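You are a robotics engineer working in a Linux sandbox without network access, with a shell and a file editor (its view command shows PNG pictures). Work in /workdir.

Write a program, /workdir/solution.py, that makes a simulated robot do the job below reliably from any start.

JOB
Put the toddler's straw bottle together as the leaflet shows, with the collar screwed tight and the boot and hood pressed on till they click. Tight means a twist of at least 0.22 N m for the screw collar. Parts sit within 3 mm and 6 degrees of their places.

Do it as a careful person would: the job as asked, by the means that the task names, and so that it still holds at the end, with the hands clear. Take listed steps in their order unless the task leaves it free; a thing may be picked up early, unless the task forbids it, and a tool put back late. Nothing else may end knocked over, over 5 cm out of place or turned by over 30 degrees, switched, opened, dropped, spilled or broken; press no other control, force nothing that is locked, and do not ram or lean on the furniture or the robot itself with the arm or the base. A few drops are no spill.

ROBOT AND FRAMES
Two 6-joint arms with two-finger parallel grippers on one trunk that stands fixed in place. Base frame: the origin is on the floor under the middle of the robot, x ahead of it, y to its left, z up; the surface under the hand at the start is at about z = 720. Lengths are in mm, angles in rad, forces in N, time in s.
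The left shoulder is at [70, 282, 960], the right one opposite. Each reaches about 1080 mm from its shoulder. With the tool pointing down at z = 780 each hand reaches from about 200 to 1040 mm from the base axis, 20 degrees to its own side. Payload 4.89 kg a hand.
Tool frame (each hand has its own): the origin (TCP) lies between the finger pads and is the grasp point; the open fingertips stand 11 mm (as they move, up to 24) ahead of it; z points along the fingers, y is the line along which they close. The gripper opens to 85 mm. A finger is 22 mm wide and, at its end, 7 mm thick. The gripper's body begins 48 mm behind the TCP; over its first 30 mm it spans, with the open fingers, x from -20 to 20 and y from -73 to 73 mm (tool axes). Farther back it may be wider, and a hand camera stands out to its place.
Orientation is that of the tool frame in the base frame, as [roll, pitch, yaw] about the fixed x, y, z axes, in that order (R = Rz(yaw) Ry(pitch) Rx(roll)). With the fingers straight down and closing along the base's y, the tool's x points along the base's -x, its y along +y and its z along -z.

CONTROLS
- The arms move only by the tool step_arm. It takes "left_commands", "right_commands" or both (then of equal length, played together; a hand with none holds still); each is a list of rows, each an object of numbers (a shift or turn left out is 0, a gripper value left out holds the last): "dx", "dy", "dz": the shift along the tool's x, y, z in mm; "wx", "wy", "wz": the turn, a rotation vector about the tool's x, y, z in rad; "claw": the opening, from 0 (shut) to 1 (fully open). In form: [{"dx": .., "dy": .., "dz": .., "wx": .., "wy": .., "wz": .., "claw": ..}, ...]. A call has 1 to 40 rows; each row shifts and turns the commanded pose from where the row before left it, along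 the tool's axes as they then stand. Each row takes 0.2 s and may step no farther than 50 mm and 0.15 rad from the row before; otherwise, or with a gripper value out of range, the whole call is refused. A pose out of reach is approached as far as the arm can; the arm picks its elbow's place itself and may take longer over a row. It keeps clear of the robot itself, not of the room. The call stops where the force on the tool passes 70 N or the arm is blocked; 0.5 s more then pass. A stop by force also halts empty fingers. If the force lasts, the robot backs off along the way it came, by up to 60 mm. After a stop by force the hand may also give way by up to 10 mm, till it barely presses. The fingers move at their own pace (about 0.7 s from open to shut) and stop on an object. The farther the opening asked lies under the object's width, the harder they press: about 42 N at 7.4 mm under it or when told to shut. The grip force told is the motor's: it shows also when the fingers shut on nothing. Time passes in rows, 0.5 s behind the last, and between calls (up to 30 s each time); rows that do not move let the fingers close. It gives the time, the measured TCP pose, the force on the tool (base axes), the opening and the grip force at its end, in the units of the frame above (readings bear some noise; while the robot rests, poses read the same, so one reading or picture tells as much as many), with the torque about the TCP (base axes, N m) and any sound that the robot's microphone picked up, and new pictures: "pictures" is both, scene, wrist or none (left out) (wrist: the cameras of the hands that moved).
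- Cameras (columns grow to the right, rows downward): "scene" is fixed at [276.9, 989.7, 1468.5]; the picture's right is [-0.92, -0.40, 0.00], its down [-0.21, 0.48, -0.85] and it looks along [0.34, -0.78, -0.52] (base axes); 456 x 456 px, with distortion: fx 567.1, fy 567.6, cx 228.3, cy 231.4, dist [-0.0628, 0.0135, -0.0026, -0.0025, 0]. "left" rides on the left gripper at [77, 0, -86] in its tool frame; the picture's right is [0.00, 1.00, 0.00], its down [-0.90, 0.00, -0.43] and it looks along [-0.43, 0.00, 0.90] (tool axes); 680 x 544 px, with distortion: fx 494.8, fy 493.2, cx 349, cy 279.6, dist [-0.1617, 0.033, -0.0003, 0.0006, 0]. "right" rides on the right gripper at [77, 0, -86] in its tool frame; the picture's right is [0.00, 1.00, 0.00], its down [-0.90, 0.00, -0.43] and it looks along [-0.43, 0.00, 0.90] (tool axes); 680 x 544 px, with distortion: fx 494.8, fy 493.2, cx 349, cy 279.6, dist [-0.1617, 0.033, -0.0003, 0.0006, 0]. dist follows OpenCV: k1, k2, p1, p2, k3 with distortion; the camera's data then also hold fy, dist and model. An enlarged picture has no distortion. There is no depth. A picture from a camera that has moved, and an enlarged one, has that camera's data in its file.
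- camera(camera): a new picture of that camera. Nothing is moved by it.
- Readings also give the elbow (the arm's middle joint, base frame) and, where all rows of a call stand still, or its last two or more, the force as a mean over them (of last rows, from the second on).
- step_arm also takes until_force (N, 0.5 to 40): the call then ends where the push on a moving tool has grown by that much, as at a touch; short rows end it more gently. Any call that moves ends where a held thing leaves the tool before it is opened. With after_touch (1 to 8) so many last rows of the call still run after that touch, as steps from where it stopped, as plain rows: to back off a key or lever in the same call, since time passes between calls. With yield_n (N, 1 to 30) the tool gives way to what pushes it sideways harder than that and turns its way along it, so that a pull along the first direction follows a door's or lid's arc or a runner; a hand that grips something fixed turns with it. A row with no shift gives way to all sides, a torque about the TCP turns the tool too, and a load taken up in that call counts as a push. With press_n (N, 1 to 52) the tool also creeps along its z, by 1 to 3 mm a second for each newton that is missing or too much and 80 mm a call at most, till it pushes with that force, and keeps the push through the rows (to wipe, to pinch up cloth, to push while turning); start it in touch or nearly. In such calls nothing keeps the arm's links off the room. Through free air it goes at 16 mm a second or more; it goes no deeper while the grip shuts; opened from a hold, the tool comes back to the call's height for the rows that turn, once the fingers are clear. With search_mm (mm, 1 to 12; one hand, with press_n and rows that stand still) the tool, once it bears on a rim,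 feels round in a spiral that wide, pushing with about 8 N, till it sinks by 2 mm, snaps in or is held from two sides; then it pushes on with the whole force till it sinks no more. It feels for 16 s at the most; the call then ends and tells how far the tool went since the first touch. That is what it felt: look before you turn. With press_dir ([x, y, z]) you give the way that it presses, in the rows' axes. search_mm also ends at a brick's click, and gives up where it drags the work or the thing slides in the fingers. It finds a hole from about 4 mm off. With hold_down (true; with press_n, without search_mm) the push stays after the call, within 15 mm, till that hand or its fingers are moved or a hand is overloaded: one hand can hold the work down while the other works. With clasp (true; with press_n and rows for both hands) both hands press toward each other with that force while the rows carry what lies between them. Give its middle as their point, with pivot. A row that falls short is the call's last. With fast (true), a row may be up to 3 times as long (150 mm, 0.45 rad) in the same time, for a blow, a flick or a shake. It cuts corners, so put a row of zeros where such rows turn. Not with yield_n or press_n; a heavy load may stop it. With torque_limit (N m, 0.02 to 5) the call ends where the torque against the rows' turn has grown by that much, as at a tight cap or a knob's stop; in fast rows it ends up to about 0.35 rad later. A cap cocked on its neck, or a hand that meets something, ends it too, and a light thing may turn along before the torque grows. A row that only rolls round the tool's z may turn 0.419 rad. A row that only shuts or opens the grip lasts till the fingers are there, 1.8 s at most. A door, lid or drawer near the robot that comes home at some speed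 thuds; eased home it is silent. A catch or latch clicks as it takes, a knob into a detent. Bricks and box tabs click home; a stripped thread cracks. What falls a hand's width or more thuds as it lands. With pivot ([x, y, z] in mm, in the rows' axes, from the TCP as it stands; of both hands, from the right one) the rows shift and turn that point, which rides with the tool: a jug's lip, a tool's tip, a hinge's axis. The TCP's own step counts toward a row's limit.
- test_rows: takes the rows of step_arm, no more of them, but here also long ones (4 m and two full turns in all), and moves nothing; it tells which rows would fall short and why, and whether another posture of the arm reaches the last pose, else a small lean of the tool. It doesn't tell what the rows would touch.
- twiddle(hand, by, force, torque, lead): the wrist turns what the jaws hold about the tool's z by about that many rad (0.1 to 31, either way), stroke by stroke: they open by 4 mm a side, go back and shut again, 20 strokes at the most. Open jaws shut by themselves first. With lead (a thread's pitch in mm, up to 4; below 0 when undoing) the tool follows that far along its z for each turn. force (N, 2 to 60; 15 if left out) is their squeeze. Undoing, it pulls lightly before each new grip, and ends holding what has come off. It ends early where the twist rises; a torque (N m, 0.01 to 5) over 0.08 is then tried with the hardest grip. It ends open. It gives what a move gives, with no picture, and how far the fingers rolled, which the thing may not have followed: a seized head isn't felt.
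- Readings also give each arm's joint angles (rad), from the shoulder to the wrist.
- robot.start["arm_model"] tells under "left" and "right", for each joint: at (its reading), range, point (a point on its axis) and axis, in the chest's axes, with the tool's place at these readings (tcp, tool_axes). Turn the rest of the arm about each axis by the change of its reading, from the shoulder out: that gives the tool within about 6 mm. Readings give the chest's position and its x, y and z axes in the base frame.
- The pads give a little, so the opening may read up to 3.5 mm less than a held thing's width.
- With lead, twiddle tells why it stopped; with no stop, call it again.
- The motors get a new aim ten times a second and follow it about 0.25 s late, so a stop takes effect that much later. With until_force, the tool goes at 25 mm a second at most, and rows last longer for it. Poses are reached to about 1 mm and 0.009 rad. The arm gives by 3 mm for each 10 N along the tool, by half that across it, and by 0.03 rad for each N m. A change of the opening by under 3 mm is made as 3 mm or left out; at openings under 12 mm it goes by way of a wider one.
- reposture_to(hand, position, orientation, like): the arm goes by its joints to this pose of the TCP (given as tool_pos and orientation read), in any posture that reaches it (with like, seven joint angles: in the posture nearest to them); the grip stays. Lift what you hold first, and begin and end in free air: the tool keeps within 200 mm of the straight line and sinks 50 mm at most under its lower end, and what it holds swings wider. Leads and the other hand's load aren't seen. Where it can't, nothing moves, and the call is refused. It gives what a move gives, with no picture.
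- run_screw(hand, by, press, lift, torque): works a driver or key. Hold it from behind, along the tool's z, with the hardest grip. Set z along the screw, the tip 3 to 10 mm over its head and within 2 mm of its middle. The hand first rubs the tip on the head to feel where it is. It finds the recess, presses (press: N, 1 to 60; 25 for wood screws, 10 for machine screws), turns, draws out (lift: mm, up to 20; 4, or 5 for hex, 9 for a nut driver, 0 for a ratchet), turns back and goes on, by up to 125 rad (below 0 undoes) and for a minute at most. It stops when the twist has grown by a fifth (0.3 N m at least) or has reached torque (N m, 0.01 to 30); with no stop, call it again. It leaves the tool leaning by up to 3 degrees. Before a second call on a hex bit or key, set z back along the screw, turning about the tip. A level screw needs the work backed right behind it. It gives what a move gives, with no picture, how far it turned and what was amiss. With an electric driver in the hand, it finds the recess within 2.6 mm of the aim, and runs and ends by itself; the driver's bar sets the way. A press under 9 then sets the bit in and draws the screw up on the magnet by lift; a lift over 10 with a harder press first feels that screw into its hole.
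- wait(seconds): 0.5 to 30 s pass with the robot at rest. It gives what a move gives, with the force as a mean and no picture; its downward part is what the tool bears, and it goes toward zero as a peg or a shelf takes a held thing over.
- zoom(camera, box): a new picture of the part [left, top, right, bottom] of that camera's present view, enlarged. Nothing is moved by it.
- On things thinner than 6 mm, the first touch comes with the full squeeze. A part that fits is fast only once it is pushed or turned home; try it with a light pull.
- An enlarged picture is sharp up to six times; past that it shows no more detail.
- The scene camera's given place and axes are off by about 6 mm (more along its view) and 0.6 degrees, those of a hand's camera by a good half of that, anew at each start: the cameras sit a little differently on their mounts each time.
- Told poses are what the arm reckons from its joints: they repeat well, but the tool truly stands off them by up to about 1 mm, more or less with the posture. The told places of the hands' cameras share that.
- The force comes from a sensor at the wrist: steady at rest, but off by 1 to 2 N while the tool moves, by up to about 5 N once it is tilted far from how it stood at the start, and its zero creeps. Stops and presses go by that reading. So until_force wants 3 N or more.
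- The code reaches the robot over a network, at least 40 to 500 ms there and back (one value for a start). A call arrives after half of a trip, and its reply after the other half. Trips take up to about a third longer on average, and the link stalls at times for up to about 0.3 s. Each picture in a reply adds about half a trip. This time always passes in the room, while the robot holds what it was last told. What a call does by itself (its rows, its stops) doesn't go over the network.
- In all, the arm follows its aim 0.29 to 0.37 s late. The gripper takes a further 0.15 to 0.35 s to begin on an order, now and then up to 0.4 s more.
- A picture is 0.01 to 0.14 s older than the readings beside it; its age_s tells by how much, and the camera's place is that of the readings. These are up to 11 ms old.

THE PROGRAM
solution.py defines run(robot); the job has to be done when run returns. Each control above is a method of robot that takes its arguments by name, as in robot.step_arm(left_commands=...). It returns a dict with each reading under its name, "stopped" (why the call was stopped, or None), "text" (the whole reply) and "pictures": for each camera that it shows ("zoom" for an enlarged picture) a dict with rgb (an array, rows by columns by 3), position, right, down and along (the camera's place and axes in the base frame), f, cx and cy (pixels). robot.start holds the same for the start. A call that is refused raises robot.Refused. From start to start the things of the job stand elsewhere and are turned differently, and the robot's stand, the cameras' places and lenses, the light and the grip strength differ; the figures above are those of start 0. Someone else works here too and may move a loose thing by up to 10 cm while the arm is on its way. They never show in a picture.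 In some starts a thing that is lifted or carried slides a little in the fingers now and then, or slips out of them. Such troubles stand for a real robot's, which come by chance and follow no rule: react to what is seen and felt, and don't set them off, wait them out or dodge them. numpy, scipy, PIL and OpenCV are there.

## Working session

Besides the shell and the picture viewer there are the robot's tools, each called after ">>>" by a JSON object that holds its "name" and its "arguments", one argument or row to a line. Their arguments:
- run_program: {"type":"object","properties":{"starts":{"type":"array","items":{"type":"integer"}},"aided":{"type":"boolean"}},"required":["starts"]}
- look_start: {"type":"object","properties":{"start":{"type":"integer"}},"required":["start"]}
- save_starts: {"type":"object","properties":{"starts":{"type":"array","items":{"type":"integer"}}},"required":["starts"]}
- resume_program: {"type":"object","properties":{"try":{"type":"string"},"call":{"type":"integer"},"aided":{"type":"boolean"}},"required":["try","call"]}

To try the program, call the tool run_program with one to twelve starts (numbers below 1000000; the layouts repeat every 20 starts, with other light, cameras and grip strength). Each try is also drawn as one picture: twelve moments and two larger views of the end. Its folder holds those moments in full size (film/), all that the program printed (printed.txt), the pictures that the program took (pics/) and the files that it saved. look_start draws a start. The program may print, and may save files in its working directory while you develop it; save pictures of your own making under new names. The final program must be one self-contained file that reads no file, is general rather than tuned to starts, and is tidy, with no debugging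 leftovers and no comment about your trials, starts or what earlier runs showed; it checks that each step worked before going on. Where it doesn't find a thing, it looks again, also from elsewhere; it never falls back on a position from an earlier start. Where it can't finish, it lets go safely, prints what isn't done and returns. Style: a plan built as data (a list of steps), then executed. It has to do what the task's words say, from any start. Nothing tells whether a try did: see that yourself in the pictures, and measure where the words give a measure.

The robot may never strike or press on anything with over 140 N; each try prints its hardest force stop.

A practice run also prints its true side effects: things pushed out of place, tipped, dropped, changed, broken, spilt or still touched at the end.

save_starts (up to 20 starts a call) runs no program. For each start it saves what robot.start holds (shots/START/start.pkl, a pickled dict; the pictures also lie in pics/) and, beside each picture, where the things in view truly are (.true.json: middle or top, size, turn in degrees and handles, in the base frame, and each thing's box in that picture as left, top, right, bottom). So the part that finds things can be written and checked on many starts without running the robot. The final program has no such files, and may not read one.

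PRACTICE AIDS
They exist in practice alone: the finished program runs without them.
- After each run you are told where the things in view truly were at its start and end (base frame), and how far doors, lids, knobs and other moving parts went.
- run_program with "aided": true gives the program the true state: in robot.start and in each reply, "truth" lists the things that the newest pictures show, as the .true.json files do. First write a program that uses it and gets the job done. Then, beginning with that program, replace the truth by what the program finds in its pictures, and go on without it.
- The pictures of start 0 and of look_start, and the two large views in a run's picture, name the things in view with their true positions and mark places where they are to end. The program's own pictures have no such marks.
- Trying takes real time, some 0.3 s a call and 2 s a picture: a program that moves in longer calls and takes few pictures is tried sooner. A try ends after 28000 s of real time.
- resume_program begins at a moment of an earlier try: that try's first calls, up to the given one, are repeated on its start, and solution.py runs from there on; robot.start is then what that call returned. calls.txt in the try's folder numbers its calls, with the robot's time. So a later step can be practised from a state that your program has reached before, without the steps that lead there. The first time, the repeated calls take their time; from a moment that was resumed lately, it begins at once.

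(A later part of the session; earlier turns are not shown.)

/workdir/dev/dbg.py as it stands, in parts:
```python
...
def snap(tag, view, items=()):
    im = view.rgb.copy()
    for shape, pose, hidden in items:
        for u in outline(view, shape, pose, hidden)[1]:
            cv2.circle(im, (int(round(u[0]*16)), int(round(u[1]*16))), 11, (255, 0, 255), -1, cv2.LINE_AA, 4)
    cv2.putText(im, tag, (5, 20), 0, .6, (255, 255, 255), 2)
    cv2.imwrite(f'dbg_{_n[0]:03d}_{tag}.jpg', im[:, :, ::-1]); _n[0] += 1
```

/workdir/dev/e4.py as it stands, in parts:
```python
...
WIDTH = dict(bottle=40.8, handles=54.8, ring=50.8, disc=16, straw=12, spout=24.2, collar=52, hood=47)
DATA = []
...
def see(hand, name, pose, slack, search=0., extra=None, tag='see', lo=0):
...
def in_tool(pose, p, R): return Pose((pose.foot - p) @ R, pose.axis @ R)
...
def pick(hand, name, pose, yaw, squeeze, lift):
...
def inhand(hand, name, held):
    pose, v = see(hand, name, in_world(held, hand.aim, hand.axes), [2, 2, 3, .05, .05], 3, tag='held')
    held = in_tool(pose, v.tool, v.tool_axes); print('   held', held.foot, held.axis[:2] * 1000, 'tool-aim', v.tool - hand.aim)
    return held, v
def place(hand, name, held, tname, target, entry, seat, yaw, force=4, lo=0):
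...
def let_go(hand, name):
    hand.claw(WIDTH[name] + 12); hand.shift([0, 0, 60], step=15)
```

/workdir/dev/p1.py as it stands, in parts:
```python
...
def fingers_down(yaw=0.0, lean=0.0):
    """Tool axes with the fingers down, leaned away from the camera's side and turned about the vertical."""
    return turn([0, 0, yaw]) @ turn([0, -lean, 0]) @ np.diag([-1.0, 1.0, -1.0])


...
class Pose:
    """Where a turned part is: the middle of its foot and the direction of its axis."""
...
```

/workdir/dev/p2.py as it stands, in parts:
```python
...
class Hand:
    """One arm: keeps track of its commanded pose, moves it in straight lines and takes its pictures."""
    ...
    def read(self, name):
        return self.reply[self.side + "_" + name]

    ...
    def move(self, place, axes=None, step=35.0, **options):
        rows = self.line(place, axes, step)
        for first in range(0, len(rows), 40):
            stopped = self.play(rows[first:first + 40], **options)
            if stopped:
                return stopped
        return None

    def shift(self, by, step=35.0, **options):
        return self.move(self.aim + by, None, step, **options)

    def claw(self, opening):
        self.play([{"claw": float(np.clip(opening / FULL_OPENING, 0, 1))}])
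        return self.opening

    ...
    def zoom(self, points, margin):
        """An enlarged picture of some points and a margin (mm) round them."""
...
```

```bash
cd /workdir && cat dev/p2.py dev/dbg.py dev/e4.py dev/r7.py dev/tools.py mont.py
```

```text
# ---------------------------------------------------------------- the hands

FULL_OPENING = 85.0
ROW_KEYS = ("dx", "dy", "dz", "wx", "wy", "wz")


def tip_reach(opening):
    """How far the fingertips stand ahead of the TCP at an opening."""
    return 11.0 + 0.93 * (math.sqrt(57.15 ** 2 - (opening / 2 - 5) ** 2) - 43.13)


def fingers_hide(view, opening):
    """A test of which points the hand's own fingers hide from its camera."""
    tip = tip_reach(opening)

    def hidden(P, eye):
        P, eye = (P - view.tool) @ view.tool_axes, (eye - view.tool) @ view.tool_axes
        Q = P[:, None] + unit(eye - P)[:, None] * np.r_[0:60:1.5, 60:260:3.0][:, None]
        x, y, z = np.abs(Q[..., 0]), np.abs(Q[..., 1]) - opening / 2, Q[..., 2]
        pads = (x < 12.5) & (y > -1.0) & (y < 11) & (z < tip + 1.5)
        links = (x < 21) & (y > -2) & (y < 34) & (z < tip - 24)
        return (pads | links).any(1)

    return hidden


class Hand:
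    """One arm: keeps track of its commanded pose, moves it in straight lines and takes its pictures."""

    def __init__(self, robot, side):
        self.robot, self.side = robot, side
        self.mount = np.zeros(9)
        self.lens = robot.start["pictures"][side] if side in robot.start["pictures"] else robot.camera(camera=side)["pictures"][side]
        self.reply = robot.start
        self.aim, self.axes = self.measured()

    def read(self, name):
        return self.reply[self.side + "_" + name]

    def measured(self):
        return np.array(self.read("tool_pos"), float), Rotation.from_euler("xyz", self.read("orientation")).as_matrix()

    @property
    def opening(self):
        return self.read("gripper_width")

    @property
    def force(self):
        return np.array(self.read("ft_force"), float)

    def play(self, rows, **options):
        self.reply = self.robot.step_arm(**{self.side + "_commands": rows}, **options)
        for row in rows:
            self.aim = self.aim + self.axes @ [row.get(k, 0.0) for k in ROW_KEYS[:3]]
            self.axes = self.axes @ turn([row.get(k, 0.0) for k in ROW_KEYS[3:]])
        place, axes = self.measured()
        if np.linalg.norm(place - self.aim) > 1.5:
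            self.aim = place
        if np.linalg.norm(turn_vector(self.axes.T @ axes)) > 0.015:
            self.axes = axes
        trace(self, rows, options)
        return self.reply["stopped"]

    def line(self, place, axes=None, step=35.0):
        """Rows from the commanded pose straight to another."""
        swing = np.zeros(3) if axes is None else turn_vector(self.axes.T @ axes)
        shift = np.array(place, float) - self.aim
        count = max(1, math.ceil(np.linalg.norm(shift) / step), math.ceil(np.linalg.norm(swing) / 0.14))
        return [dict(zip(ROW_KEYS, map(float, np.r_[shift @ self.axes @ turn(swing * i / count), swing] / count)))
                for i in range(count)]

    def move(self, place, axes=None, step=35.0, **options):
        rows = self.line(place, axes, step)
        for first in range(0, len(rows), 40):
            stopped = self.play(rows[first:first + 40], **options)
            if stopped:
                return stopped
        return None

    def shift(self, by, step=35.0, **options):
        return self.move(self.aim + by, None, step, **options)

    def claw(self, opening):
        self.play([{"claw": float(np.clip(opening / FULL_OPENING, 0, 1))}])
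        return self.opening

    def wide(self):
        return View(self.robot.camera(camera=self.side)["pictures"][self.side], self.mount)

    def zoom(self, points, margin):
        """An enlarged picture of some points and a margin (mm) round them."""
        axes = self.axes @ CAMERA_AXES
        frame = View(dict(self.lens, position=self.aim + self.axes @ CAMERA_PLACE, right=axes[:, 0], down=axes[:, 1],
                          along=axes[:, 2]), np.r_[self.mount[:6], 0, 0, 0])
        points = np.array(points, float).reshape(-1, 3)
        uv, pad = frame.project(points), margin * np.array([[frame.scale(p)] for p in points])
        low, high = (uv - pad).min(0), (uv + pad).max(0)
        half = frame.size * np.clip(((high - low) / frame.size).max(), 1 / 6, 0.98) / 2
        middle = np.clip((low + high) / 2, half, frame.size - half)
        box = [int(round(b)) for b in np.r_[middle - half, middle + half]]
        view = View(self.robot.zoom(camera=self.side, box=box)["pictures"]["zoom"], self.mount)
        view.reading = self.measured()[0]
        return view

    def eye_pose(self, point, distance, yaw=0.0, lean=0.0):
        """The tool pose from which the camera looks straight at a point."""
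        axes = fingers_down(yaw, lean)
        return point - axes @ (CAMERA_PLACE + distance * CAMERA_AXES[:, 2]), axes


def calibrate(hand, shape, pose, views):
    """Work out how the hand's camera sits from several views of one part; returns the part's pose and the misfit."""
    bias = np.mean([v.told_eye - v.told_axes @ CAMERA_AXES.T @ CAMERA_PLACE - v.reading for v in views], axis=0)
    x = np.zeros(9)
    for search in (12.0, 0.0):
        for view in views:
            view.set_mount(np.r_[x[:6], bias])
        fits = [fit([v], shape, Pose(pose.foot + x[6:]), [10, 10, 5, 0.01, 0.01], search, pivot=shape.height / 2)
                for v in views]
        fits = [(view, P, view.project(f.pose.world(P)), normals, weight)
                for f in fits if f.support > 0.6 for view, P, _, normals, weight in f.matches]

        def misfit(x):
            errors = [x / [4, 4, 4, 0.012, 0.012, 0.012, 30, 30, 3]]
            for match in fits:
                view, weight = match[0], match[4]
                view.set_mount(np.r_[x[:6], bias])
                error = edge_misfit(match, Pose(pose.foot + x[6:]))
                errors.append(error / (0.15 * view.scale(pose.foot) * np.linalg.norm(weight)) * 1.4)
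            return np.concatenate(errors)

        result = least_squares(misfit, x, x_scale="jac")
        x = result.x
    hand.mount = np.r_[x[:6], bias]
    return Pose(pose.foot + x[6:]), len(fits), math.sqrt(2 * result.cost / max(len(fits), 1))

import pickle, os
np.set_printoptions(suppress=True, linewidth=200, precision=2)
_n = [0]
def trace(hand, rows, options):
    r = hand.reply; p, R = hand.measured()
    extra = {k: v for k, v in r.items() if k not in ('text', 'pictures', 'truth', 'time_s', 'stopped') and not k.startswith(('left', 'right', 'chest', 'stopped'))}
    if options or r['stopped'] or extra or any('claw' in x for x in rows):
        print(f"  t{r['time_s']} {hand.side[0]} {options} {rows[-1].get('claw','')} p{p} F{hand.force} M{hand.read('moment')} w{hand.opening} g{hand.read('gripper_force')} {(r['stopped'] or '')[:90]} {extra or ''}")
def snap(tag, view, items=()):
    im = view.rgb.copy()
    for shape, pose, hidden in items:
        for u in outline(view, shape, pose, hidden)[1]:
            cv2.circle(im, (int(round(u[0]*16)), int(round(u[1]*16))), 11, (255, 0, 255), -1, cv2.LINE_AA, 4)
    cv2.putText(im, tag, (5, 20), 0, .6, (255, 255, 255), 2)
    cv2.imwrite(f'dbg_{_n[0]:03d}_{tag}.jpg', im[:, :, ::-1]); _n[0] += 1

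NAMES = dict(boot='bottle boot', bottle='toddler bottle', handles='handle ring', ring='neck ring', disc='straw disc', straw='valve straw', spout='drinking spout', collar='screw collar', hood='spout hood')
TIP = dict(bottle=108, handles=-1, ring=-1, disc=16.5, straw=131, spout=6, collar=5, hood=12)
WIDTH = dict(bottle=40.8, handles=54.8, ring=50.8, disc=16, straw=12, spout=24.2, collar=52, hood=47)
DATA = []
def rough(robot, name):
    t = {t['name']: t for t in robot.start['truth']}[NAMES[name]]
    return Pose(t['centre'][:2] + [t['foot_top_z'][1] - SHAPES[name].height])
def calib(hand, name, pose):
    shape = SHAPES[name]; mid = pose.at(shape.height / 2); views = []
    for d, yaw, lean in [(380, 0, 0), (290, 1.3, 0), (210, 0, 0), (290, -1.3, 0), (290, 0, -.35), (260, 0, .45)]:
        hand.move(*hand.eye_pose(mid, d, yaw, lean)); views.append(hand.zoom(mid, shape.radius + 16))
    pose, n, e = calibrate(hand, shape, pose, views)
    print('calib', hand.side, hand.mount[:3], hand.mount[3:6] * 1000, hand.mount[6:], pose.foot, n, e); print('MOUNT', list(map(float, hand.mount)))
    return pose
def see(hand, name, pose, slack, search=0., extra=None, tag='see', lo=0):
    shape = SHAPES[name]
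    v = hand.zoom([pose.at(lo), pose.at(shape.height)], shape.radius + 6 + search)
    hid = fingers_hide(v, hand.opening)
    if extra:
        fh = hid; hid = lambda P, eye: fh(P, eye) | extra(P, eye, v)
    f = fit([v], shape, pose, slack, search, hid, pivot=shape.height * .9)
    print(tag, name, f.pose.foot, 'd', f.pose.foot - pose.foot, 'axis', f.pose.axis[:2] * 1000, 'sup', round(f.support, 2))
    snap(f'{tag}_{name}', v, [(shape, f.pose, hid)]); DATA.append((tag, name, {k: x for k, x in v.__dict__.items() if k != 'smooth'}, f.pose.foot, f.pose.axis, hand.opening))
    return f.pose, v
def in_tool(pose, p, R): return Pose((pose.foot - p) @ R, pose.axis @ R)
def in_world(pose, p, R): return Pose(R @ pose.foot + p, R @ pose.axis)
def pick(hand, name, pose, yaw, squeeze, lift):
    shape = SHAPES[name]; w = WIDTH[name]
    hand.move(np.r_[hand.aim[:2], max(hand.aim[2], 960)])
    hand.move(np.r_[pose.foot[:2], 960], fingers_down(yaw))
    hand.claw(min(85, max(w, 2 * shape.radius) + 20))
    hand.move(pose.at(shape.height + 75))
    pose, v = see(hand, name, pose, [10, 10, 1.5, .003, .003] if name != 'straw' else [10, 10, 1, .05, .05], 8)
    hand.claw(w + 12)
    at = pose.at(TIP[name] + tip_reach(w))
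    hand.move(at + [0, 0, 25]); hand.move(at, step=8, until_force=6)
    hand.claw(w - squeeze)
    held = in_tool(pose, hand.aim, hand.axes); print('expected', held.foot, held.axis)
    hand.shift([0, 0, lift], step=15)
    return inhand(hand, name, held)
def inhand(hand, name, held):
    pose, v = see(hand, name, in_world(held, hand.aim, hand.axes), [2, 2, 3, .05, .05], 3, tag='held')
    held = in_tool(pose, v.tool, v.tool_axes); print('   held', held.foot, held.axis[:2] * 1000, 'tool-aim', v.tool - hand.aim)
    return held, v
def place(hand, name, held, tname, target, entry, seat, yaw, force=4, lo=0):
    shape = SHAPES[name]
    axes = fingers_down(yaw); axes = align(axes @ held.axis, UP) @ axes
    pose_for = lambda h: target.at(h) - axes @ held.foot
    hand.move(np.r_[hand.aim[:2], max(hand.aim[2], pose_for(entry + 50)[2])])
    hand.move(np.r_[pose_for(entry)[:2], hand.aim[2]], axes); hand.move(pose_for(entry + 50))
    def extra(P, eye, v):
        w = in_world(held, v.tool, v.tool_axes); e = w.local(eye); Q = w.local(P)
        Q = Q[:, None] + unit(e - Q)[:, None] * np.arange(0, 200, 1.5)[:, None]
        return ((np.hypot(Q[..., 0], Q[..., 1]) < shape.radius + 1) & (Q[..., 2] > -1) & (Q[..., 2] < shape.height + 1)).any(1)
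    target, v = see(hand, tname, target, [5, 5, 1, .003, .003], 5, extra, 'target', lo)
    hand.move(pose_for(entry + 10))
    held, v = inhand(hand, name, held)
    t2, v = see(hand, tname, target, [1, 1, .1, .001, .001], 0, extra, 'near', lo)
    w = in_world(held, v.tool, v.tool_axes); err = target.at(entry + 2) - w.foot; print('err', err, 'axis', w.axis[:2] * 1000)
    hand.shift(err, step=4)
    held, v = inhand(hand, name, held); w = in_world(held, v.tool, v.tool_axes); print('left', target.at(entry + 2) - w.foot)
    z0 = hand.measured()[0][2] - (w.foot[2] - target.foot[2])
    hand.shift([0, 0, seat - entry - 2 - 5], step=2 if entry - seat < 50 else 4, until_force=force)
    print('foot over target foot', hand.measured()[0][2] - z0, 'seat', seat)
    return target, held, z0
def let_go(hand, name):
    hand.claw(WIDTH[name] + 12); hand.shift([0, 0, 60], step=15)
WIDTH['ring'] = 6.5; TIP['ring'] = 1.0
def pick_ring(hand, pose, yaw):
    hand.move(np.r_[hand.aim[:2], max(hand.aim[2], 960)]); hand.claw(70)
    hand.move(np.r_[pose.foot[:2], 960], fingers_down(yaw)); hand.move(pose.at(80))
    pose, v = see(hand, 'ring', pose, [10, 10, 1.5, .003, .003], 8)
    hand.claw(16)
    at = pose.at(TIP['ring'] + 24) + hand.axes[:, 1] * 22.0
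    hand.move(at + [0, 0, 20]); hand.move(at, step=8, until_force=6); hand.claw(0)
    held = in_tool(pose, hand.aim, hand.axes); print('expected', held.foot)
    hand.shift([0, 0, 30], step=15)
    return inhand(hand, 'ring', held)
def run(robot):
    L = Hand(robot, 'left'); R = Hand(robot, 'right')
    T = {n: rough(robot, n) for n in NAMES}
    L.move(np.r_[L.aim[:2], 1000])
    boot = calib(L, 'boot', T['boot'])
    held, _ = pick(L, 'bottle', T['bottle'], 0, 8, 30)
    boot, held, z0 = place(L, 'bottle', held, 'boot', boot, 26, 5, -.35)
    for f in (25, 35, 42, 50):
        L.play([{'dz': 0}] * 8, press_n=f); print(L.measured()[0][2] - z0)
        if 'heard' in L.reply: break
    let_go(L, 'bottle')
    bottle, _ = see(L, 'bottle', Pose(boot.at(5)), [5, 5, 5, .01, .01], 5)
    yaw = math.pi / 2 + math.radians(5)
    held, _ = pick(L, 'handles', T['handles'], yaw, 4, 75)
    bottle, held, z0 = place(L, 'handles', held, 'bottle', bottle, 130, 105, yaw - .35, lo=100)
    let_go(L, 'handles')
    held, _ = pick_ring(L, T['ring'], yaw)
    bottle, held, z0 = place(L, 'ring', held, 'bottle', bottle, 130, 128, yaw - .35, force=3, lo=100)
    L.shift([0, 0, 0.0]); L.claw(14); L.shift([0, 0, 60], step=15); L.claw(70); L.move(bottle.at(190))
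    see(L, 'ring', Pose(bottle.at(111)), [2, 2, 3, .03, .03], 2)
    L.move(L.aim + [0, 0, 80]); L.move((450, 380, 1000), fingers_down())
    R.move(np.r_[R.aim[:2], 1000])
    calib(R, 'collar', T['collar'])
    R.move(np.r_[R.aim[:2], 1000])
    print('BOTTLE', bottle.foot)
    pickle.dump(DATA, open('data.pkl', 'wb'))
import json, cv2, numpy as np
def load(path):
    c = json.load(open(path[:-4] + '.json')); c['rgb'] = cv2.imread(path)[:, :, ::-1].copy(); return c
def draw(view, uv, col=(255,0,255), im=None):
    im = view.rgb.copy() if im is None else im
    for u in uv: cv2.circle(im, (int(round(u[0]*16)), int(round(u[1]*16))), 12, col, -1, cv2.LINE_AA, 4)
    return im
def sheet(ims, n, path, sc=1.0):
    h = max(i.shape[0] for i in ims); w = max(i.shape[1] for i in ims)
    M = np.zeros((h*((len(ims)+n-1)//n), w*n, 3), np.uint8)
    for i, im in enumerate(ims): M[i//n*h:i//n*h+im.shape[0], i%n*w:i%n*w+im.shape[1]] = im
    if sc != 1: M = cv2.resize(M, None, fx=sc, fy=sc, interpolation=cv2.INTER_AREA)
    cv2.imwrite(path, M[:, :, ::-1])
import sys
from PIL import Image
out=sys.argv[1]; n=int(sys.argv[2]); sc=float(sys.argv[3]); fs=sys.argv[4:]
ims=[Image.open(f).convert('RGB') for f in fs]
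ims=[i.resize((int(i.width*sc),int(i.height*sc)),Image.LANCZOS) for i in ims]
w=max(i.width for i in ims);h=max(i.height for i in ims)
M=Image.new('RGB',(w*n,h*((len(ims)+n-1)//n)))
for i,im in enumerate(ims): M.paste(im,((i%n)*w,(i//n)*h))
M.save(out)
```

```bash
cd /workdir && cat runs/009_start0/printed.txt | cut -c1-260; ls runs/009_start0 runs/009_start0/film; tail -30 runs/009_start0/calls.txt | cut -c1-200
```

```text
calib left [ 0.3  -1.17 -1.63] [ 1.24 -1.91 -0.55] [-0.31  0.45 -1.19] [653.6   78.76 720.36] 6 0.8099203015067679
MOUNT [0.29690504370906823, -1.1725808353398972, -1.6292861691639369, 0.0012422117269226482, -0.0019073094015909144, -0.0005500283670167504, -0.31483555329689733, 0.4494665814730207, -1.192700908826983]
  t28.4 l {} 0.8705882352941177 p[699.7 307.6 960.1] F[-0.5 -0.4  0.5] M[0.05, -0.09, -0.01] w74.4 g0.1  
see bottle [699.62 306.11 725.47] d [-0.38 -0.89  1.47] axis [-0.72 -0.54] sup 0.94
  t31.9 l {} 0.6211764705882352 p[699.6 307.6 929. ] F[-0.5 -0.4  0.5] M[0.05, -0.06, 0.0] w53.3 g0.1  
  t35.5 l {'until_force': 6}  p[699.5 306.4 855.7] F[-0.6 -0.3  0.1] M[0.05, -0.09, 0.01] w53.3 g0.1  
  t37.8 l {} 0.38588235294117645 p[699.6 306.4 855.9] F[-0.6 -0.1  2.8] M[0.04, -0.06, 0.0] w40.8 g40.9  
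expected [ -0.09   0.07 130.07] [ 0. -0. -1.]
held bottle [699.59 306.09 754.3 ] d [-0.03 -0.02 -1.18] axis [-0.38  0.32] sup 0.91
   held [  0.56  -0.72 131.09] [-3.47  2.5 ] tool-aim [ 0.12  0.48 -0.15]
target boot [653.39  78.82 720.73] d [-0.21  0.07  0.37] axis [ 0.28 -0.78] sup 1.0
held bottle [654.03  79.62 756.83] d [0.63 0.82 0.1 ] axis [-1.83 -3.64] sup 0.94
   held [  0.66  -0.72 131.21] [-5.31  2.4 ] tool-aim [0.26 0.41 0.22]
near boot [653.29  78.81 720.74] d [-0.1  -0.01  0.01] axis [ 0.29 -0.78] sup 0.97
err [-0.56 -0.91 -8.31] axis [-1.94 -3.6 ]
held bottle [653.8   78.68 748.03] d [ 1.05  0.77 -0.28] axis [-1.92 -4.25] sup 0.95
   held [  0.67  -0.68 131.24] [-5.73  2.03] tool-aim [ 0.55  0.33 -0.25]
left [-0.41  0.12  0.7 ]
  t54.2 l {'until_force': 4}  p[653.4  78.5 858.4] F[-0.1 -0.3  0.7] M[0.03, -0.04, 0.0] w40.8 g40.7 stopped in row 13 (left hand): the force on the tool changed by as much as was asked; the  
foot over target foot 6.496139840257229 seat 5
  t56.8 l {'press_n': 25}  p[655.1  77.5 857.6] F[-1.9  0.4 24. ] M[0.04, 0.01, 0.0] w40.8 g41.3  
5.696139840257274
  t59.5 l {'press_n': 35}  p[654.7  78.  852.1] F[-5.8  2.3 32.2] M[0.08, -0.1, 0.01] w40.3 g39.6  {'heard': 'snap'}
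0.19613984025727405
  t62.0 l {} 0.6211764705882352 p[655.   78.1 852.1] F[-0.1 -0.4 -0.4] M[0.06, -0.02, -0.02] w53.3 g0.0  
see bottle [654.04  78.29 726.68] d [ 0.65 -0.53  0.95] axis [-2.57  0.96] sup 0.9
  t71.8 l {} 0.88 p[830.8 257.8 957.9] F[-0.1 -0.5  0.2] M[0.07, -0.02, -0.02] w75.1 g0.0  
see handles [829.8  257.77 786.41] d [-0.2  -0.23  0.41] axis [-0.43  1.7 ] sup 0.95
  t75.8 l {} 0.7858823529411765 p[830.8 258.2 866.8] F[ 0.  -0.6  1.5] M[0.08, 0.0, 0.0] w67.1 g0.0  
  t79.3 l {'until_force': 6}  p[829.9 257.8 805.6] F[-0.1 -0.5  1.2] M[0.07, -0.02, -0.01] w67.1 g0.1  
  t81.7 l {} 0.5976470588235294 p[829.9 257.8 805.6] F[-0.1 -0.2  1. ] M[0.03, -0.01, -0.01] w54.9 g20.4  
expected [ 0.03 -0.3  18.78] [-0.    0.02 -1.  ]
held handles [830.25 257.84 861.84] d [0.45 0.07 0.43] axis [1.93 0.39] sup 0.93
   held [ 0.43 -0.43 19.03] [-3.84  8.12] tool-aim [0.19 0.37 0.68]
target bottle [654.47  78.35 725.66] d [ 0.43  0.06 -1.02] axis [0.4  1.97] sup 0.88
held handles [653.87  79.03 865.74] d [-0.66  0.41  0.08] axis [-6.18  1.45] sup 0.97
   held [ 0.38 -0.4  19.03] [-6.03 12.47] tool-aim [-0.7   0.32  0.08]
near bottle [654.36  78.33 725.65] d [-0.11 -0.02 -0.01] axis [0.39 2.23] sup 1.0
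err [ 0.66 -0.53 -8.18] axis [-6.13  1.44]
held handles [655.14  78.75 857.84] d [-0.04  0.6   0.36] axis [-5.74  1.42] sup 0.97
   held [ 0.38 -0.39 19.03] [-6.15 12.1 ] tool-aim [-0.08  0.56  0.36]
left [-0.62 -0.14 -0.18]
  t99.5 l {'until_force': 4}  p[654.7  79.3 848.5] F[-0.3 -0.7  1.3] M[0.1, -0.06, 0.0] w54.9 g20.1 stopped in row 16 (left hand): the force on the tool changed by as much as was asked; the  
foot over target foot 103.68274198487495 seat 105
  t101.1 l {} 0.7858823529411765 p[654.6  79.3 848.5] F[-0.5 -0.5  1. ] M[0.07, -0.07, 0.0] w67.1 g0.1  
  t106.5 l {} 0.8235294117647058 p[654.8  79.3 960.1] F[-0.3 -1.   0.3] M[0.15, -0.03, -0.01] w69.9 g0.2  
see ring [708.57 211.82 732.8 ] d [ 0.57 -0.18  0.8 ] axis [0.06 0.07] sup 0.93
  t113.2 l {} 0.18823529411764706 p[708.5 212.5 812.9] F[-0.4 -0.5  0.4] M[0.08, -0.05, 0.01] w16.4 g0.1  
  t116.7 l {'until_force': 6}  p[687.3 210.5 759.2] F[ 0.  -0.6  0.4] M[0.09, 0.0, 0.0] w16.4 g0.0  
  t118.3 l {} 0.0 p[687.2 210.5 759.2] F[ 0.1 -0.6  0.7] M[0.08, 0.02, 0.0] w0.0 g31.5  
expected [  0.54 -21.3   26.4 ]
held ring [705.77 210.54 758.76] d [-2.8  -1.28 -4.03] axis [16.53 -6.73] sup 0.19
   held [  2.19 -18.86  29.74] [  2.68 -15.69] tool-aim [-0.49  0.43 -0.69]
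target bottle [654.45  77.97 726.18] d [-0.02 -0.38  0.52] axis [-0.86  1.24] sup 0.82
held ring [650.88  78.01 862.93] d [-3.45 -0.13 -3.25] axis [17.54 -5.93] sup 0.43
   held [  3.87 -15.5   33.08] [ -3.83 -33.26] tool-aim [0.12 0.32 0.18]
near bottle [654.33  78.41 726.18] d [-0.12  0.44  0.  ] axis [-0.8   1.44] sup 0.92
err [ 3.44  0.13 -4.85] axis [17.42 -5.87]
held ring [652.48  77.39 857.45] d [-1.66 -0.12 -0.48] axis [8.24 2.13] sup 0.48
   held [  5.38 -13.44  33.74] [ -9.48 -22.52] tool-aim [0.62 0.51 0.25]
left [1.86 0.75 0.72]
  t133.0 l {'until_force': 3}  p[640.7  85.6 882.4] F[-0.4 -0.1  0.6] M[0.03, -0.04, 0.0] w0.0 g31.0  
foot over target foot 122.57677039485861 seat 128
  t136.1 l {} 0.16470588235294117 p[640.6  85.6 882.4] F[-0.2  0.1  0.7] M[-0.01, -0.02, -0.01] w14.0 g0.0  
  t140.3 l {} 0.8235294117647058 p[640.1  85.8 941.9] F[-0.8 -0.5  0.1] M[0.08, -0.11, -0.02] w70.7 g0.1  
see ring [654.28  79.65 838.27] d [-0.08  1.55  1.09] axis [-3.44 15.88] sup 0.51
calib right [-1.81 -1.64  2.32] [ 5.42 -1.31  3.63] [ 2.03 -0.23  0.32] [739.8  -84.53 725.55] 6 1.1051689671874916
MOUNT [-1.8081954537176628, -1.6425352692870414, 2.320260700923641, 0.005418791624261988, -0.001308182047640506, 0.003629628720571399, 2.0302884147646787, -0.23156759249479228, 0.3169279070340849]
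BOTTLE [654.45  77.97 726.18]
runs/009_start0:
calls.txt
data.pkl
dbg_000_see_bottle.jpg
dbg_001_held_bottle.jpg
dbg_002_target_boot.jpg
dbg_003_held_bottle.jpg
dbg_004_near_boot.jpg
dbg_005_held_bottle.jpg
dbg_006_see_bottle.jpg
dbg_007_see_handles.jpg
dbg_008_held_handles.jpg
dbg_009_target_bottle.jpg
dbg_010_held_handles.jpg
dbg_011_near_bottle.jpg
dbg_012_held_handles.jpg
dbg_013_see_ring.jpg
dbg_014_held_ring.jpg
dbg_015_target_bottle.jpg
dbg_016_held_ring.jpg
dbg_017_near_bottle.jpg
dbg_018_held_ring.jpg
dbg_019_see_ring.jpg
film
film.png
pics
printed.txt
solution.py

runs/009_start0/film:
00_0s.png
01_15s.png
02_32s.png
03_44s.png
04_57s.png
05_70s.png
06_88s.png
07_101s.png
08_113s.png
09_128s.png
10_154s.png
11_171s.png
76 125.6 s step_arm
77 126.0 s zoom
78 127.7 s step_arm
79 128.0 s zoom
80 128.6 s zoom
81 130.3 s step_arm
82 130.7 s zoom
83 133.0 s step_arm
84 134.2 s step_arm
85 136.1 s step_arm
86 138.0 s step_arm
87 140.3 s step_arm
88 141.5 s step_arm
89 141.9 s zoom
90 143.8 s step_arm
91 147.2 s step_arm
92 148.5 s step_arm
93 150.3 s step_arm
94 150.7 s zoom
95 153.9 s step_arm
96 154.3 s zoom
97 157.6 s step_arm
98 157.9 s zoom
99 161.2 s step_arm
100 161.6 s zoom
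101 164.8 s step_arm
102 165.2 s zoom
103 167.7 s step_arm
104 168.1 s zoom
105 170.9 s step_arm
```

View /workdir/start0/pics/000_scene.png

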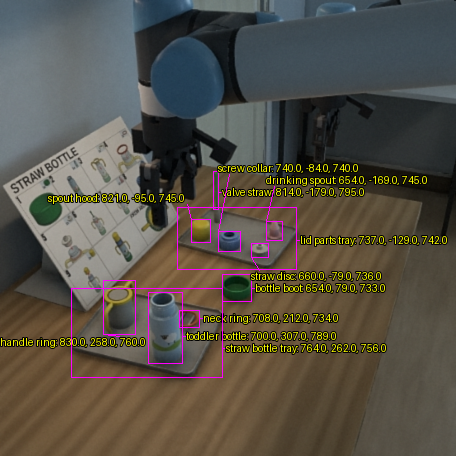

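```bash
cd /workdir && cat > dev/r8.py <<'EOF'
WIDTH['ring'] = 6.5
ML = np.array([0.29690504370906823, -1.1725808353398972, -1.6292861691639369, 0.0012422117269226482, -0.0019073094015909144, -0.0005500283670167504, -0.31483555329689733, 0.4494665814730207, -1.192700908826983])
MR = np.array([-1.8081954537176628, -1.6425352692870414, 2.320260700923641, 0.005418791624261988, -0.001308182047640506, 0.003629628720571399, 2.0302884147646787, -0.23156759249479228, 0.3169279070340849])
T = dict(ring=Pose([708, 212, 732]), disc=Pose([660, -79, 724]), spout=Pose([654, -169, 724]), collar=Pose([740, -84, 724]), hood=Pose([821, -95, 724]), straw=Pose([814, -179, 724]))
def pick_ring(hand, pose, yaw):
    hand.move(np.r_[hand.aim[:2], max(hand.aim[2], 960)]); hand.claw(70)
    hand.move(np.r_[pose.foot[:2], 960], fingers_down(yaw)); hand.move(pose.at(80))
    pose, v = see(hand, 'ring', pose, [10, 10, 1.5, .003, .003], 8)
    hand.claw(16)
    at = pose.at(24) + hand.axes[:, 1] * 22.0
    hand.move(at + [0, 0, 20]); hand.move(at + [0, 0, 4], step=8); hand.move(at - [0, 0, 4], step=1, until_force=3); snap('touch', hand.zoom(pose.foot, 40))
    hand.shift([0, 0, 1.2])
    hand.claw(0); snap('pinch', hand.zoom(pose.foot, 40))
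    held = in_tool(pose, hand.aim, hand.axes); print('expected', held.foot)
    hand.shift([0, 0, 30], step=15)
    return inhand(hand, 'ring', held)
def run(robot):
    L = Hand(robot, 'left'); R = Hand(robot, 'right'); L.mount = ML; R.mount = MR
    bottle = Pose([654.45, 77.97, 726.18])
    yaw = math.pi / 2 + math.radians(5)
    R.move((600, -250, 1000), fingers_down())
    held, _ = pick_ring(L, T['ring'], yaw)
    bottle, held, z0 = place(L, 'ring', held, 'bottle', bottle, 130, 128, yaw - .35, force=3, lo=100)
    snap('down', L.zoom(bottle.at(120), 45))
    L.claw(14); snap('open', L.zoom(bottle.at(120), 45)); L.shift([0, 0, 60], step=15); L.claw(70); L.move(bottle.at(190))
    see(L, 'ring', Pose(bottle.at(111)), [2, 2, 3, .03, .03], 2)
    L.move(L.aim + [0, 0, 80]); L.move((450, 380, 1000), fingers_down())
    held, _ = pick(R, 'disc', T['disc'], 0, 4, 30)
    bottle, held, z0 = place(R, 'disc', held, 'bottle', bottle, 130, 118, 0, force=4, lo=100)
    let_go(R, 'disc'); R.claw(70)
    disc, _ = see(R, 'disc', Pose(bottle.at(118)), [2, 2, 3, .03, .03], 2)
    held, _ = pick(R, 'straw', T['straw'], 0, 4, 60)
    disc, held, z0 = place(R, 'straw', held, 'disc', disc, 25, 25 - 130, 0, force=4, lo=12)
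    let_go(R, 'straw'); R.claw(70)
    straw, _ = see(R, 'straw', Pose(disc.at(-105)), [2, 2, 3, .003, .003], 2, lo=125)
    R.move(np.r_[R.aim[:2], 1000])
    print('BOTTLE', bottle.foot)
    pickle.dump(DATA, open('data.pkl', 'wb'))
EOF
cat dev/p1.py dev/p2.py dev/dbg.py dev/e4.py dev/r8.py > solution.py
```

```text
(no output)
```

>>> {"name": "resume_program", "arguments": {
  "try": "009_start0",
  "call": 105,
  "aided": true
}}

```text
start 0: the program ran to its end; ended at 305 s after 88 calls; force stops 0; side effects: none; picture: runs/010_start0/film.png
truly, at the start (base frame, mm): bottle boot middle [654.0, 79.0, 733.0], turned 163.0 degrees; handle ring middle [830.0, 258.0, 760.0], turned -85.0 degrees; neck ring middle [708.0, 212.0, 734.0], turned 5.0 degrees; straw disc middle [660.0, -79.0, 736.0], turned -4.0 degrees; valve straw middle [814.0, -179.0, 795.0], turned -4.0 degrees; drinking spout middle [654.0, -169.0, 745.0], turned -4.0 degrees; toddler bottle middle [700.0, 307.0, 789.0], turned -85.0 degrees; screw collar middle [740.0, -84.0, 740.0], turned -4.0 degrees; spout hood middle [821.0, -95.0, 745.0], turned -4.0 degrees; lid parts tray middle [737.0, -129.0, 742.0], turned -94.0 degrees; straw bottle tray middle [764.0, 262.0, 756.0], turned -85.0 degrees
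truly, at the end (base frame, mm): bottle boot middle [655.0, 79.0, 733.0], turned 163.0 degrees; handle ring middle [654.0, 78.0, 803.0], turned -105.0 degrees; neck ring middle [706.0, 202.0, 734.0], turned -26.0 degrees; straw disc middle [654.0, 79.0, 856.0], turned -4.0 degrees; valve straw middle [654.0, 78.0, 809.0], turned -4.0 degrees; drinking spout middle [654.0, -169.0, 745.0], turned -4.0 degrees; toddler bottle middle [655.0, 79.0, 790.0], turned -101.0 degrees; screw collar middle [740.0, -84.0, 740.0], turned -4.0 degrees; spout hood middle [821.0, -95.0, 745.0], turned -4.0 degrees; straw bottle tray middle [764.0, 262.0, 756.0], turned -85.0 degrees; lid parts tray middle [737.0, -129.0, 742.0], turned -94.0 degrees; straw bottle leaflet middle [1010.0, 50.0, 853.0], turned -90.0 degrees
.76] axis [-10.41  -3.6 ] sup 0.88
   held [ 1.37 -0.11 40.25] [-35.31  -6.77] tool-aim [-0.55  0.59  0.69]
left [ 0.21 -0.38 -0.09]
  t254.0 r {'until_force': 4}  p[654.2  79.1 884. ] F[-0.3 -0.7  0.7] M[0.12, -0.07, 0.01] w16.1 g19.9 stopped in row 10 (right hand): the force on the tool changed by as much as was asked; the 
foot over target foot 116.78634568236953 seat 118
  t255.6 r {} 0.32941176470588235 p[654.2  79.1 884. ] F[ 0.  -0.6  0.5] M[0.09, -0.02, 0.01] w28.1 g0.0  
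  t260.0 r {} 0.8235294117647058 p[653.7  79.1 943.4] F[ 0.2 -0.3 -0.6] M[0.06, 0.01, -0.01] w70.7 g0.0  
see disc [654.69  78.9  842.8 ] d [ 0.22  0.35 -2.23] axis [6.93 1.86] sup 0.98
  t266.6 r {} 0.3764705882352941 p[ 813.3 -180.2  960.5] F[-0.3 -0.2 -0.4] M[0.04, -0.06, -0.01] w31.7 g0.1  
see straw [ 813.8  -179.71  724.04] d [-0.2  -0.71  0.04] axis [4.25 1.48] sup 0.81
  t270.1 r {} 0.2823529411764706 p[ 813.8 -179.8  941. ] F[-0.3 -0.4  0. ] M[0.06, -0.06, 0.0] w23.7 g0.1  
  t273.6 r {'until_force': 6}  p[ 814.1 -179.8  879.2] F[ 0.  -0.5  0.1] M[0.08, -0.01, 0.01] w23.7 g0.0  
  t275.2 r {} 0.09411764705882353 p[ 814.1 -179.8  879.2] F[ 0.3 -0.4  0.2] M[0.06, 0.0, 0.0] w12.0 g20.1  
expected [  0.66  -0.23 155.03] [-0.  0. -1.]
held straw [ 814.45 -179.45  784.91] d [0.65 0.26 0.86] axis [-2.76 -2.41] sup 0.94
   held [  0.16   0.3  154.58] [-1.15 -3.89] tool-aim [-0.45 -0.05  0.41]
target disc [654.52  78.46 841.92] d [-0.17 -0.44 -0.88] axis [6.74 2.26] sup 0.96
held straw [655.06  78.14 875.55] d [ 0.31 -0.4  -1.37] axis [-0.02 -3.24] sup 0.95
   held [ -0.27   0.21 155.76] [-4.2  -3.99] tool-aim [-0.6  -0.79 -0.19]
near disc [654.59  78.67 841.92] d [ 0.07  0.22 -0.  ] axis [6.7  2.26] sup 0.98
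err [-0.24  0.48 -6.63] axis [ 0.07 -3.24]
held straw [655.22  78.21 869.32] d [0.67 0.81 0.28] axis [ 0.23 -2.98] sup 0.96
   held [ -0.29   0.22 155.77] [-4.22 -4.18] tool-aim [0.21 0.38 0.29]
left [-0.52  0.31 -0.4 ]
  t297.1 r {'until_force': 4}  p[654.7  78.  893.2] F[ 0.  -0.5  0.7] M[0.08, 0.0, 0.01] w12.0 g20.0 stopped in row 35 (right hand): the force on the tool changed by as much as was asked; the 
foot over target foot -104.19788059760049 seat -105
  t298.7 r {} 0.2823529411764706 p[654.7  78.  893.2] F[ 0.1 -0.3  0.2] M[0.05, 0.0, 0.01] w23.7 g0.2  
  t302.8 r {} 0.8235294117647058 p[654.4  77.9 953.4] F[ 0.  -0.8 -0.7] M[0.12, -0.01, 0.0] w69.9 g0.0  
see straw [654.93  77.8  738.43] d [ 1.12 -0.42  1.51] axis [-0.03  0.23] sup 0.6
BOTTLE [654.86  78.47 727.04]
```

```bash
cd /workdir/runs/010_start0 && head -40 printed.txt | cut -c1-200; ls; python3 /workdir/mont.py /tmp/m.png 3 0.6 dbg_000* dbg_001* dbg_002* dbg_003* dbg_008* dbg_010*
```

```text
  t176.6 l {} 0.8235294117647058 p[ 450.2  379.2 1001.8] F[ 0.7 -0.6  0.7] M[0.08, 0.1, -0.02] w70.7 g0.0  
see ring [708.44 211.86 733.  ] d [ 0.44 -0.14  1.  ] axis [ 0.   -0.17] sup 0.96
  t184.7 l {} 0.18823529411764706 p[707.5 213.1 810.8] F[-0.5 -0.7  0.7] M[0.1, -0.06, 0.0] w16.4 g0.0  
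  t190.3 l {'until_force': 3}  p[686.8 209.8 756. ] F[-0.7 -0.5  1.5] M[0.08, -0.06, 0.0] w16.4 g0.0 stopped in row 8 (left hand): the force on the tool changed by as much as was asked; the c 
  t194.1 l {} 0.0 p[686.8 209.8 757.4] F[-0.1 -0.3  1. ] M[0.05, -0.01, -0.01] w6.5 g41.1  
expected [ -0.17 -21.74  24.2 ]
  t196.2 l {}  p[686.8 210.  787.1] F[ 0.  -0.5  0.3] M[0.07, 0.0, -0.03] w0.0 g30.0 stopped in row 2 (left hand): the held thing left the tool; the commanded pose is now the  
held ring [711.4  212.78 765.27] d [2.95 0.92 2.26] axis [-1.65 -6.76] sup 0.14
   held [ -0.25 -25.34  22.13] [2.92 1.71] tool-aim [-0.63  0.49  0.18]
target bottle [654.28  78.33 726.21] d [-0.17  0.36  0.03] axis [-1.98 -0.13] sup 0.81
held ring [651.54  78.33 861.85] d [-2.47  0.02 -4.36] axis [  4.91 -14.84] sup 0.45
   held [  0.45 -23.25  25.73] [10.34 -3.43] tool-aim [-0.2   0.02 -0.68]
near bottle [654.7   78.65 726.21] d [0.41 0.32 0.  ] axis [-1.83 -0.02] sup 0.92
err [ 2.59 -0.02 -3.64] axis [  4.97 -14.84]
held ring [652.61  77.69 856.69] d [-1.78 -0.47 -2.29] axis [  4.41 -19.02] sup 0.5
   held [  1.46 -22.09  27.19] [14.47 -3.73] tool-aim [-0.33  0.06 -0.74]
left [1.42 0.63 1.52]
  t209.3 l {'until_force': 3}  p[631.6  84.4 878.8] F[-0.2 -0.3  1.6] M[0.05, -0.01, -0.01] w0.0 g30.3 stopped in row 5 (left hand): the force on the tool changed by as much as was asked; the c 
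foot over target foot 125.47989440405377 seat 128
  t211.8 l {} 0.16470588235294117 p[631.6  84.5 880.6] F[-0.5  0.3  3.7] M[0.01, 0.1, -0.01] w14.0 g0.0  
  t216.3 l {} 0.8235294117647058 p[631.9  84.4 938.7] F[ 0.5 -0.6  0.4] M[0.1, 0.08, -0.03] w70.7 g0.1  
see ring [655.02  79.66 838.11] d [0.95 1.34 0.9 ] axis [-4.95 13.9 ] sup 0.46
  t228.4 r {} 0.7152941176470587 p[659.6 -78.4 960. ] F[-0.1 -0.5  0. ] M[0.07, -0.03, 0.01] w61.1 g0.1  
see disc [660.7  -79.47 723.4 ] d [ 0.7  -0.47 -0.6 ] axis [1.68 0.17] sup 0.98
  t232.5 r {} 0.32941176470588235 p[659.7 -78.5 824.7] F[ 0.  -0.3  0.1] M[0.05, -0.01, 0.0] w28.1 g0.0  
  t236.0 r {'until_force': 6}  p[661.1 -78.8 764.6] F[ 0.  -0.3  0.3] M[0.04, -0.01, 0.0] w28.1 g0.0  
  t237.7 r {} 0.1411764705882353 p[661.1 -78.7 764.6] F[-0.1 -0.2  0.5] M[0.03, -0.04, 0.02] w16.1 g20.2  
expected [ 0.07 -0.01 40.47] [-0.  0. -1.]
held disc [659.94 -78.65 754.08] d [-0.76  0.82  0.69] axis [34.78 -4.  ] sup 0.93
   held [ 1.35 -0.16 40.37] [-39.66  -4.66] tool-aim [0.32 0.99 0.6 ]
target bottle [654.86  78.47 727.04] d [0.58 0.14 0.82] axis [-3.36  0.71] sup 0.84
held disc [654.27  78.89 867.76] d [-0.12  0.33  0.72] axis [-10.52  -2.77] sup 0.87
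   held [ 1.32 -0.15 40.33] [-35.28  -5.86] tool-aim [-0.39  0.25  0.67]
near bottle [654.87  78.56 727.  ] d [ 0.    0.09 -0.03] axis [-3.7  0.6] sup 0.87
err [ 0.14 -0.32 -8.72] axis [-10.52  -2.72]
held disc [654.21  78.94 859.12] d [-0.36  0.69  0.76] axis [-10.41  -3.6 ] sup 0.88
   held [ 1.37 -0.11 40.25] [-35.31  -6.77] tool-aim [-0.55  0.59  0.69]
left [ 0.21 -0.38 -0.09]
  t254.0 r {'until_force': 4}  p[654.2  79.1 884. ] F[-0.3 -0.7  0.7] M[0.12, -0.07, 0.01] w16.1 g19.9 stopped in row 10 (right hand): the force on the tool changed by as much as was asked; the 
foot over target foot 116.78634568236953 seat 118
calls.txt
data.pkl
dbg_000_see_ring.jpg
dbg_001_touch.jpg
dbg_002_pinch.jpg
dbg_003_held_ring.jpg
dbg_004_target_bottle.jpg
dbg_005_held_ring.jpg
dbg_006_near_bottle.jpg
dbg_007_held_ring.jpg
dbg_008_down.jpg
dbg_009_open.jpg
dbg_010_see_ring.jpg
dbg_011_see_disc.jpg
dbg_012_held_disc.jpg
dbg_013_target_bottle.jpg
dbg_014_held_disc.jpg
dbg_015_near_bottle.jpg
dbg_016_held_disc.jpg
dbg_017_see_disc.jpg
dbg_018_see_straw.jpg
dbg_019_held_straw.jpg
dbg_020_target_disc.jpg
dbg_021_held_straw.jpg
dbg_022_near_disc.jpg
dbg_023_held_straw.jpg
dbg_024_see_straw.jpg
film
film.png
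pics
printed.txt
solution.py
```

View /tmp/m.png

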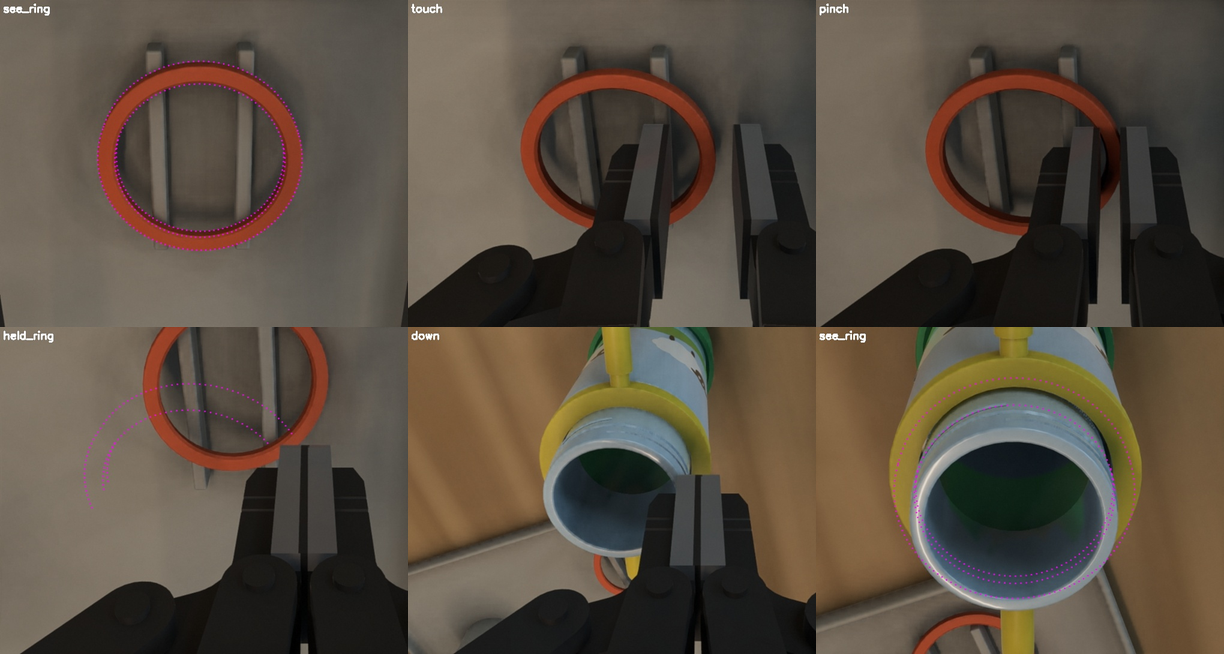

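```bash
cd /workdir && python3 - <<'EOF'
s = open('dev/r8.py').read()
head = s[:s.index('def pick_ring')]
open('dev/m0.py','w').write(head)
open('dev/r9.py','w').write('''
def run(robot):
    L = Hand(robot, 'left'); R = Hand(robot, 'right'); L.mount = ML; R.mount = MR
    hand = L; pose = T['ring']
    yaw = math.pi / 2 + math.radians(5)
    R.move((600, -250, 1000), fingers_down())
    hand.move(np.r_[pose.foot[:2], 960], fingers_down(yaw))
    for up, ask in [(0, 5), (0, 0), (1.2, 5), (0, 5), (0, 0), (1.2, 0), (2, 5), (0, 5)]:
        print('=====', up, ask)
        hand.claw(70); hand.move(pose.at(80))
        pose, v = see(hand, 'ring', Pose(np.r_[pose.foot[:2], 732.8]), [10, 10, 1.5, .003, .003], 15)
        hand.claw(16)
        at = pose.at(24) + hand.axes[:, 1] * 22.0
        hand.move(at + [0, 0, 20]); hand.move(at + [0, 0, 4], step=8); hand.move(at - [0, 0, 4], step=1, until_force=3)
        if up: hand.shift([0, 0, up])
        hand.claw(ask); low = hand.aim.copy()
        held = in_tool(pose, hand.aim, hand.axes)
        if hand.shift([0, 0, 6], step=2) or hand.shift([0, 0, 54], step=15): continue
        inhand(hand, 'ring', held)
        if hand.shift([0, 0, 60]) or hand.shift([-70, 0, 0]) or hand.shift([70, 0, 0]) or hand.shift([0, 0, -60]): continue
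        inhand(hand, 'ring', held)
        hand.move(low + [0, 0, 6]); hand.move(low - [0, 0, 3], step=1, until_force=3); hand.claw(16); hand.shift([0, 0, 30])
''')
EOF
cat dev/p1.py dev/p2.py dev/dbg.py dev/e4.py dev/m0.py dev/r9.py > solution.py
```

```text
(no output)
```

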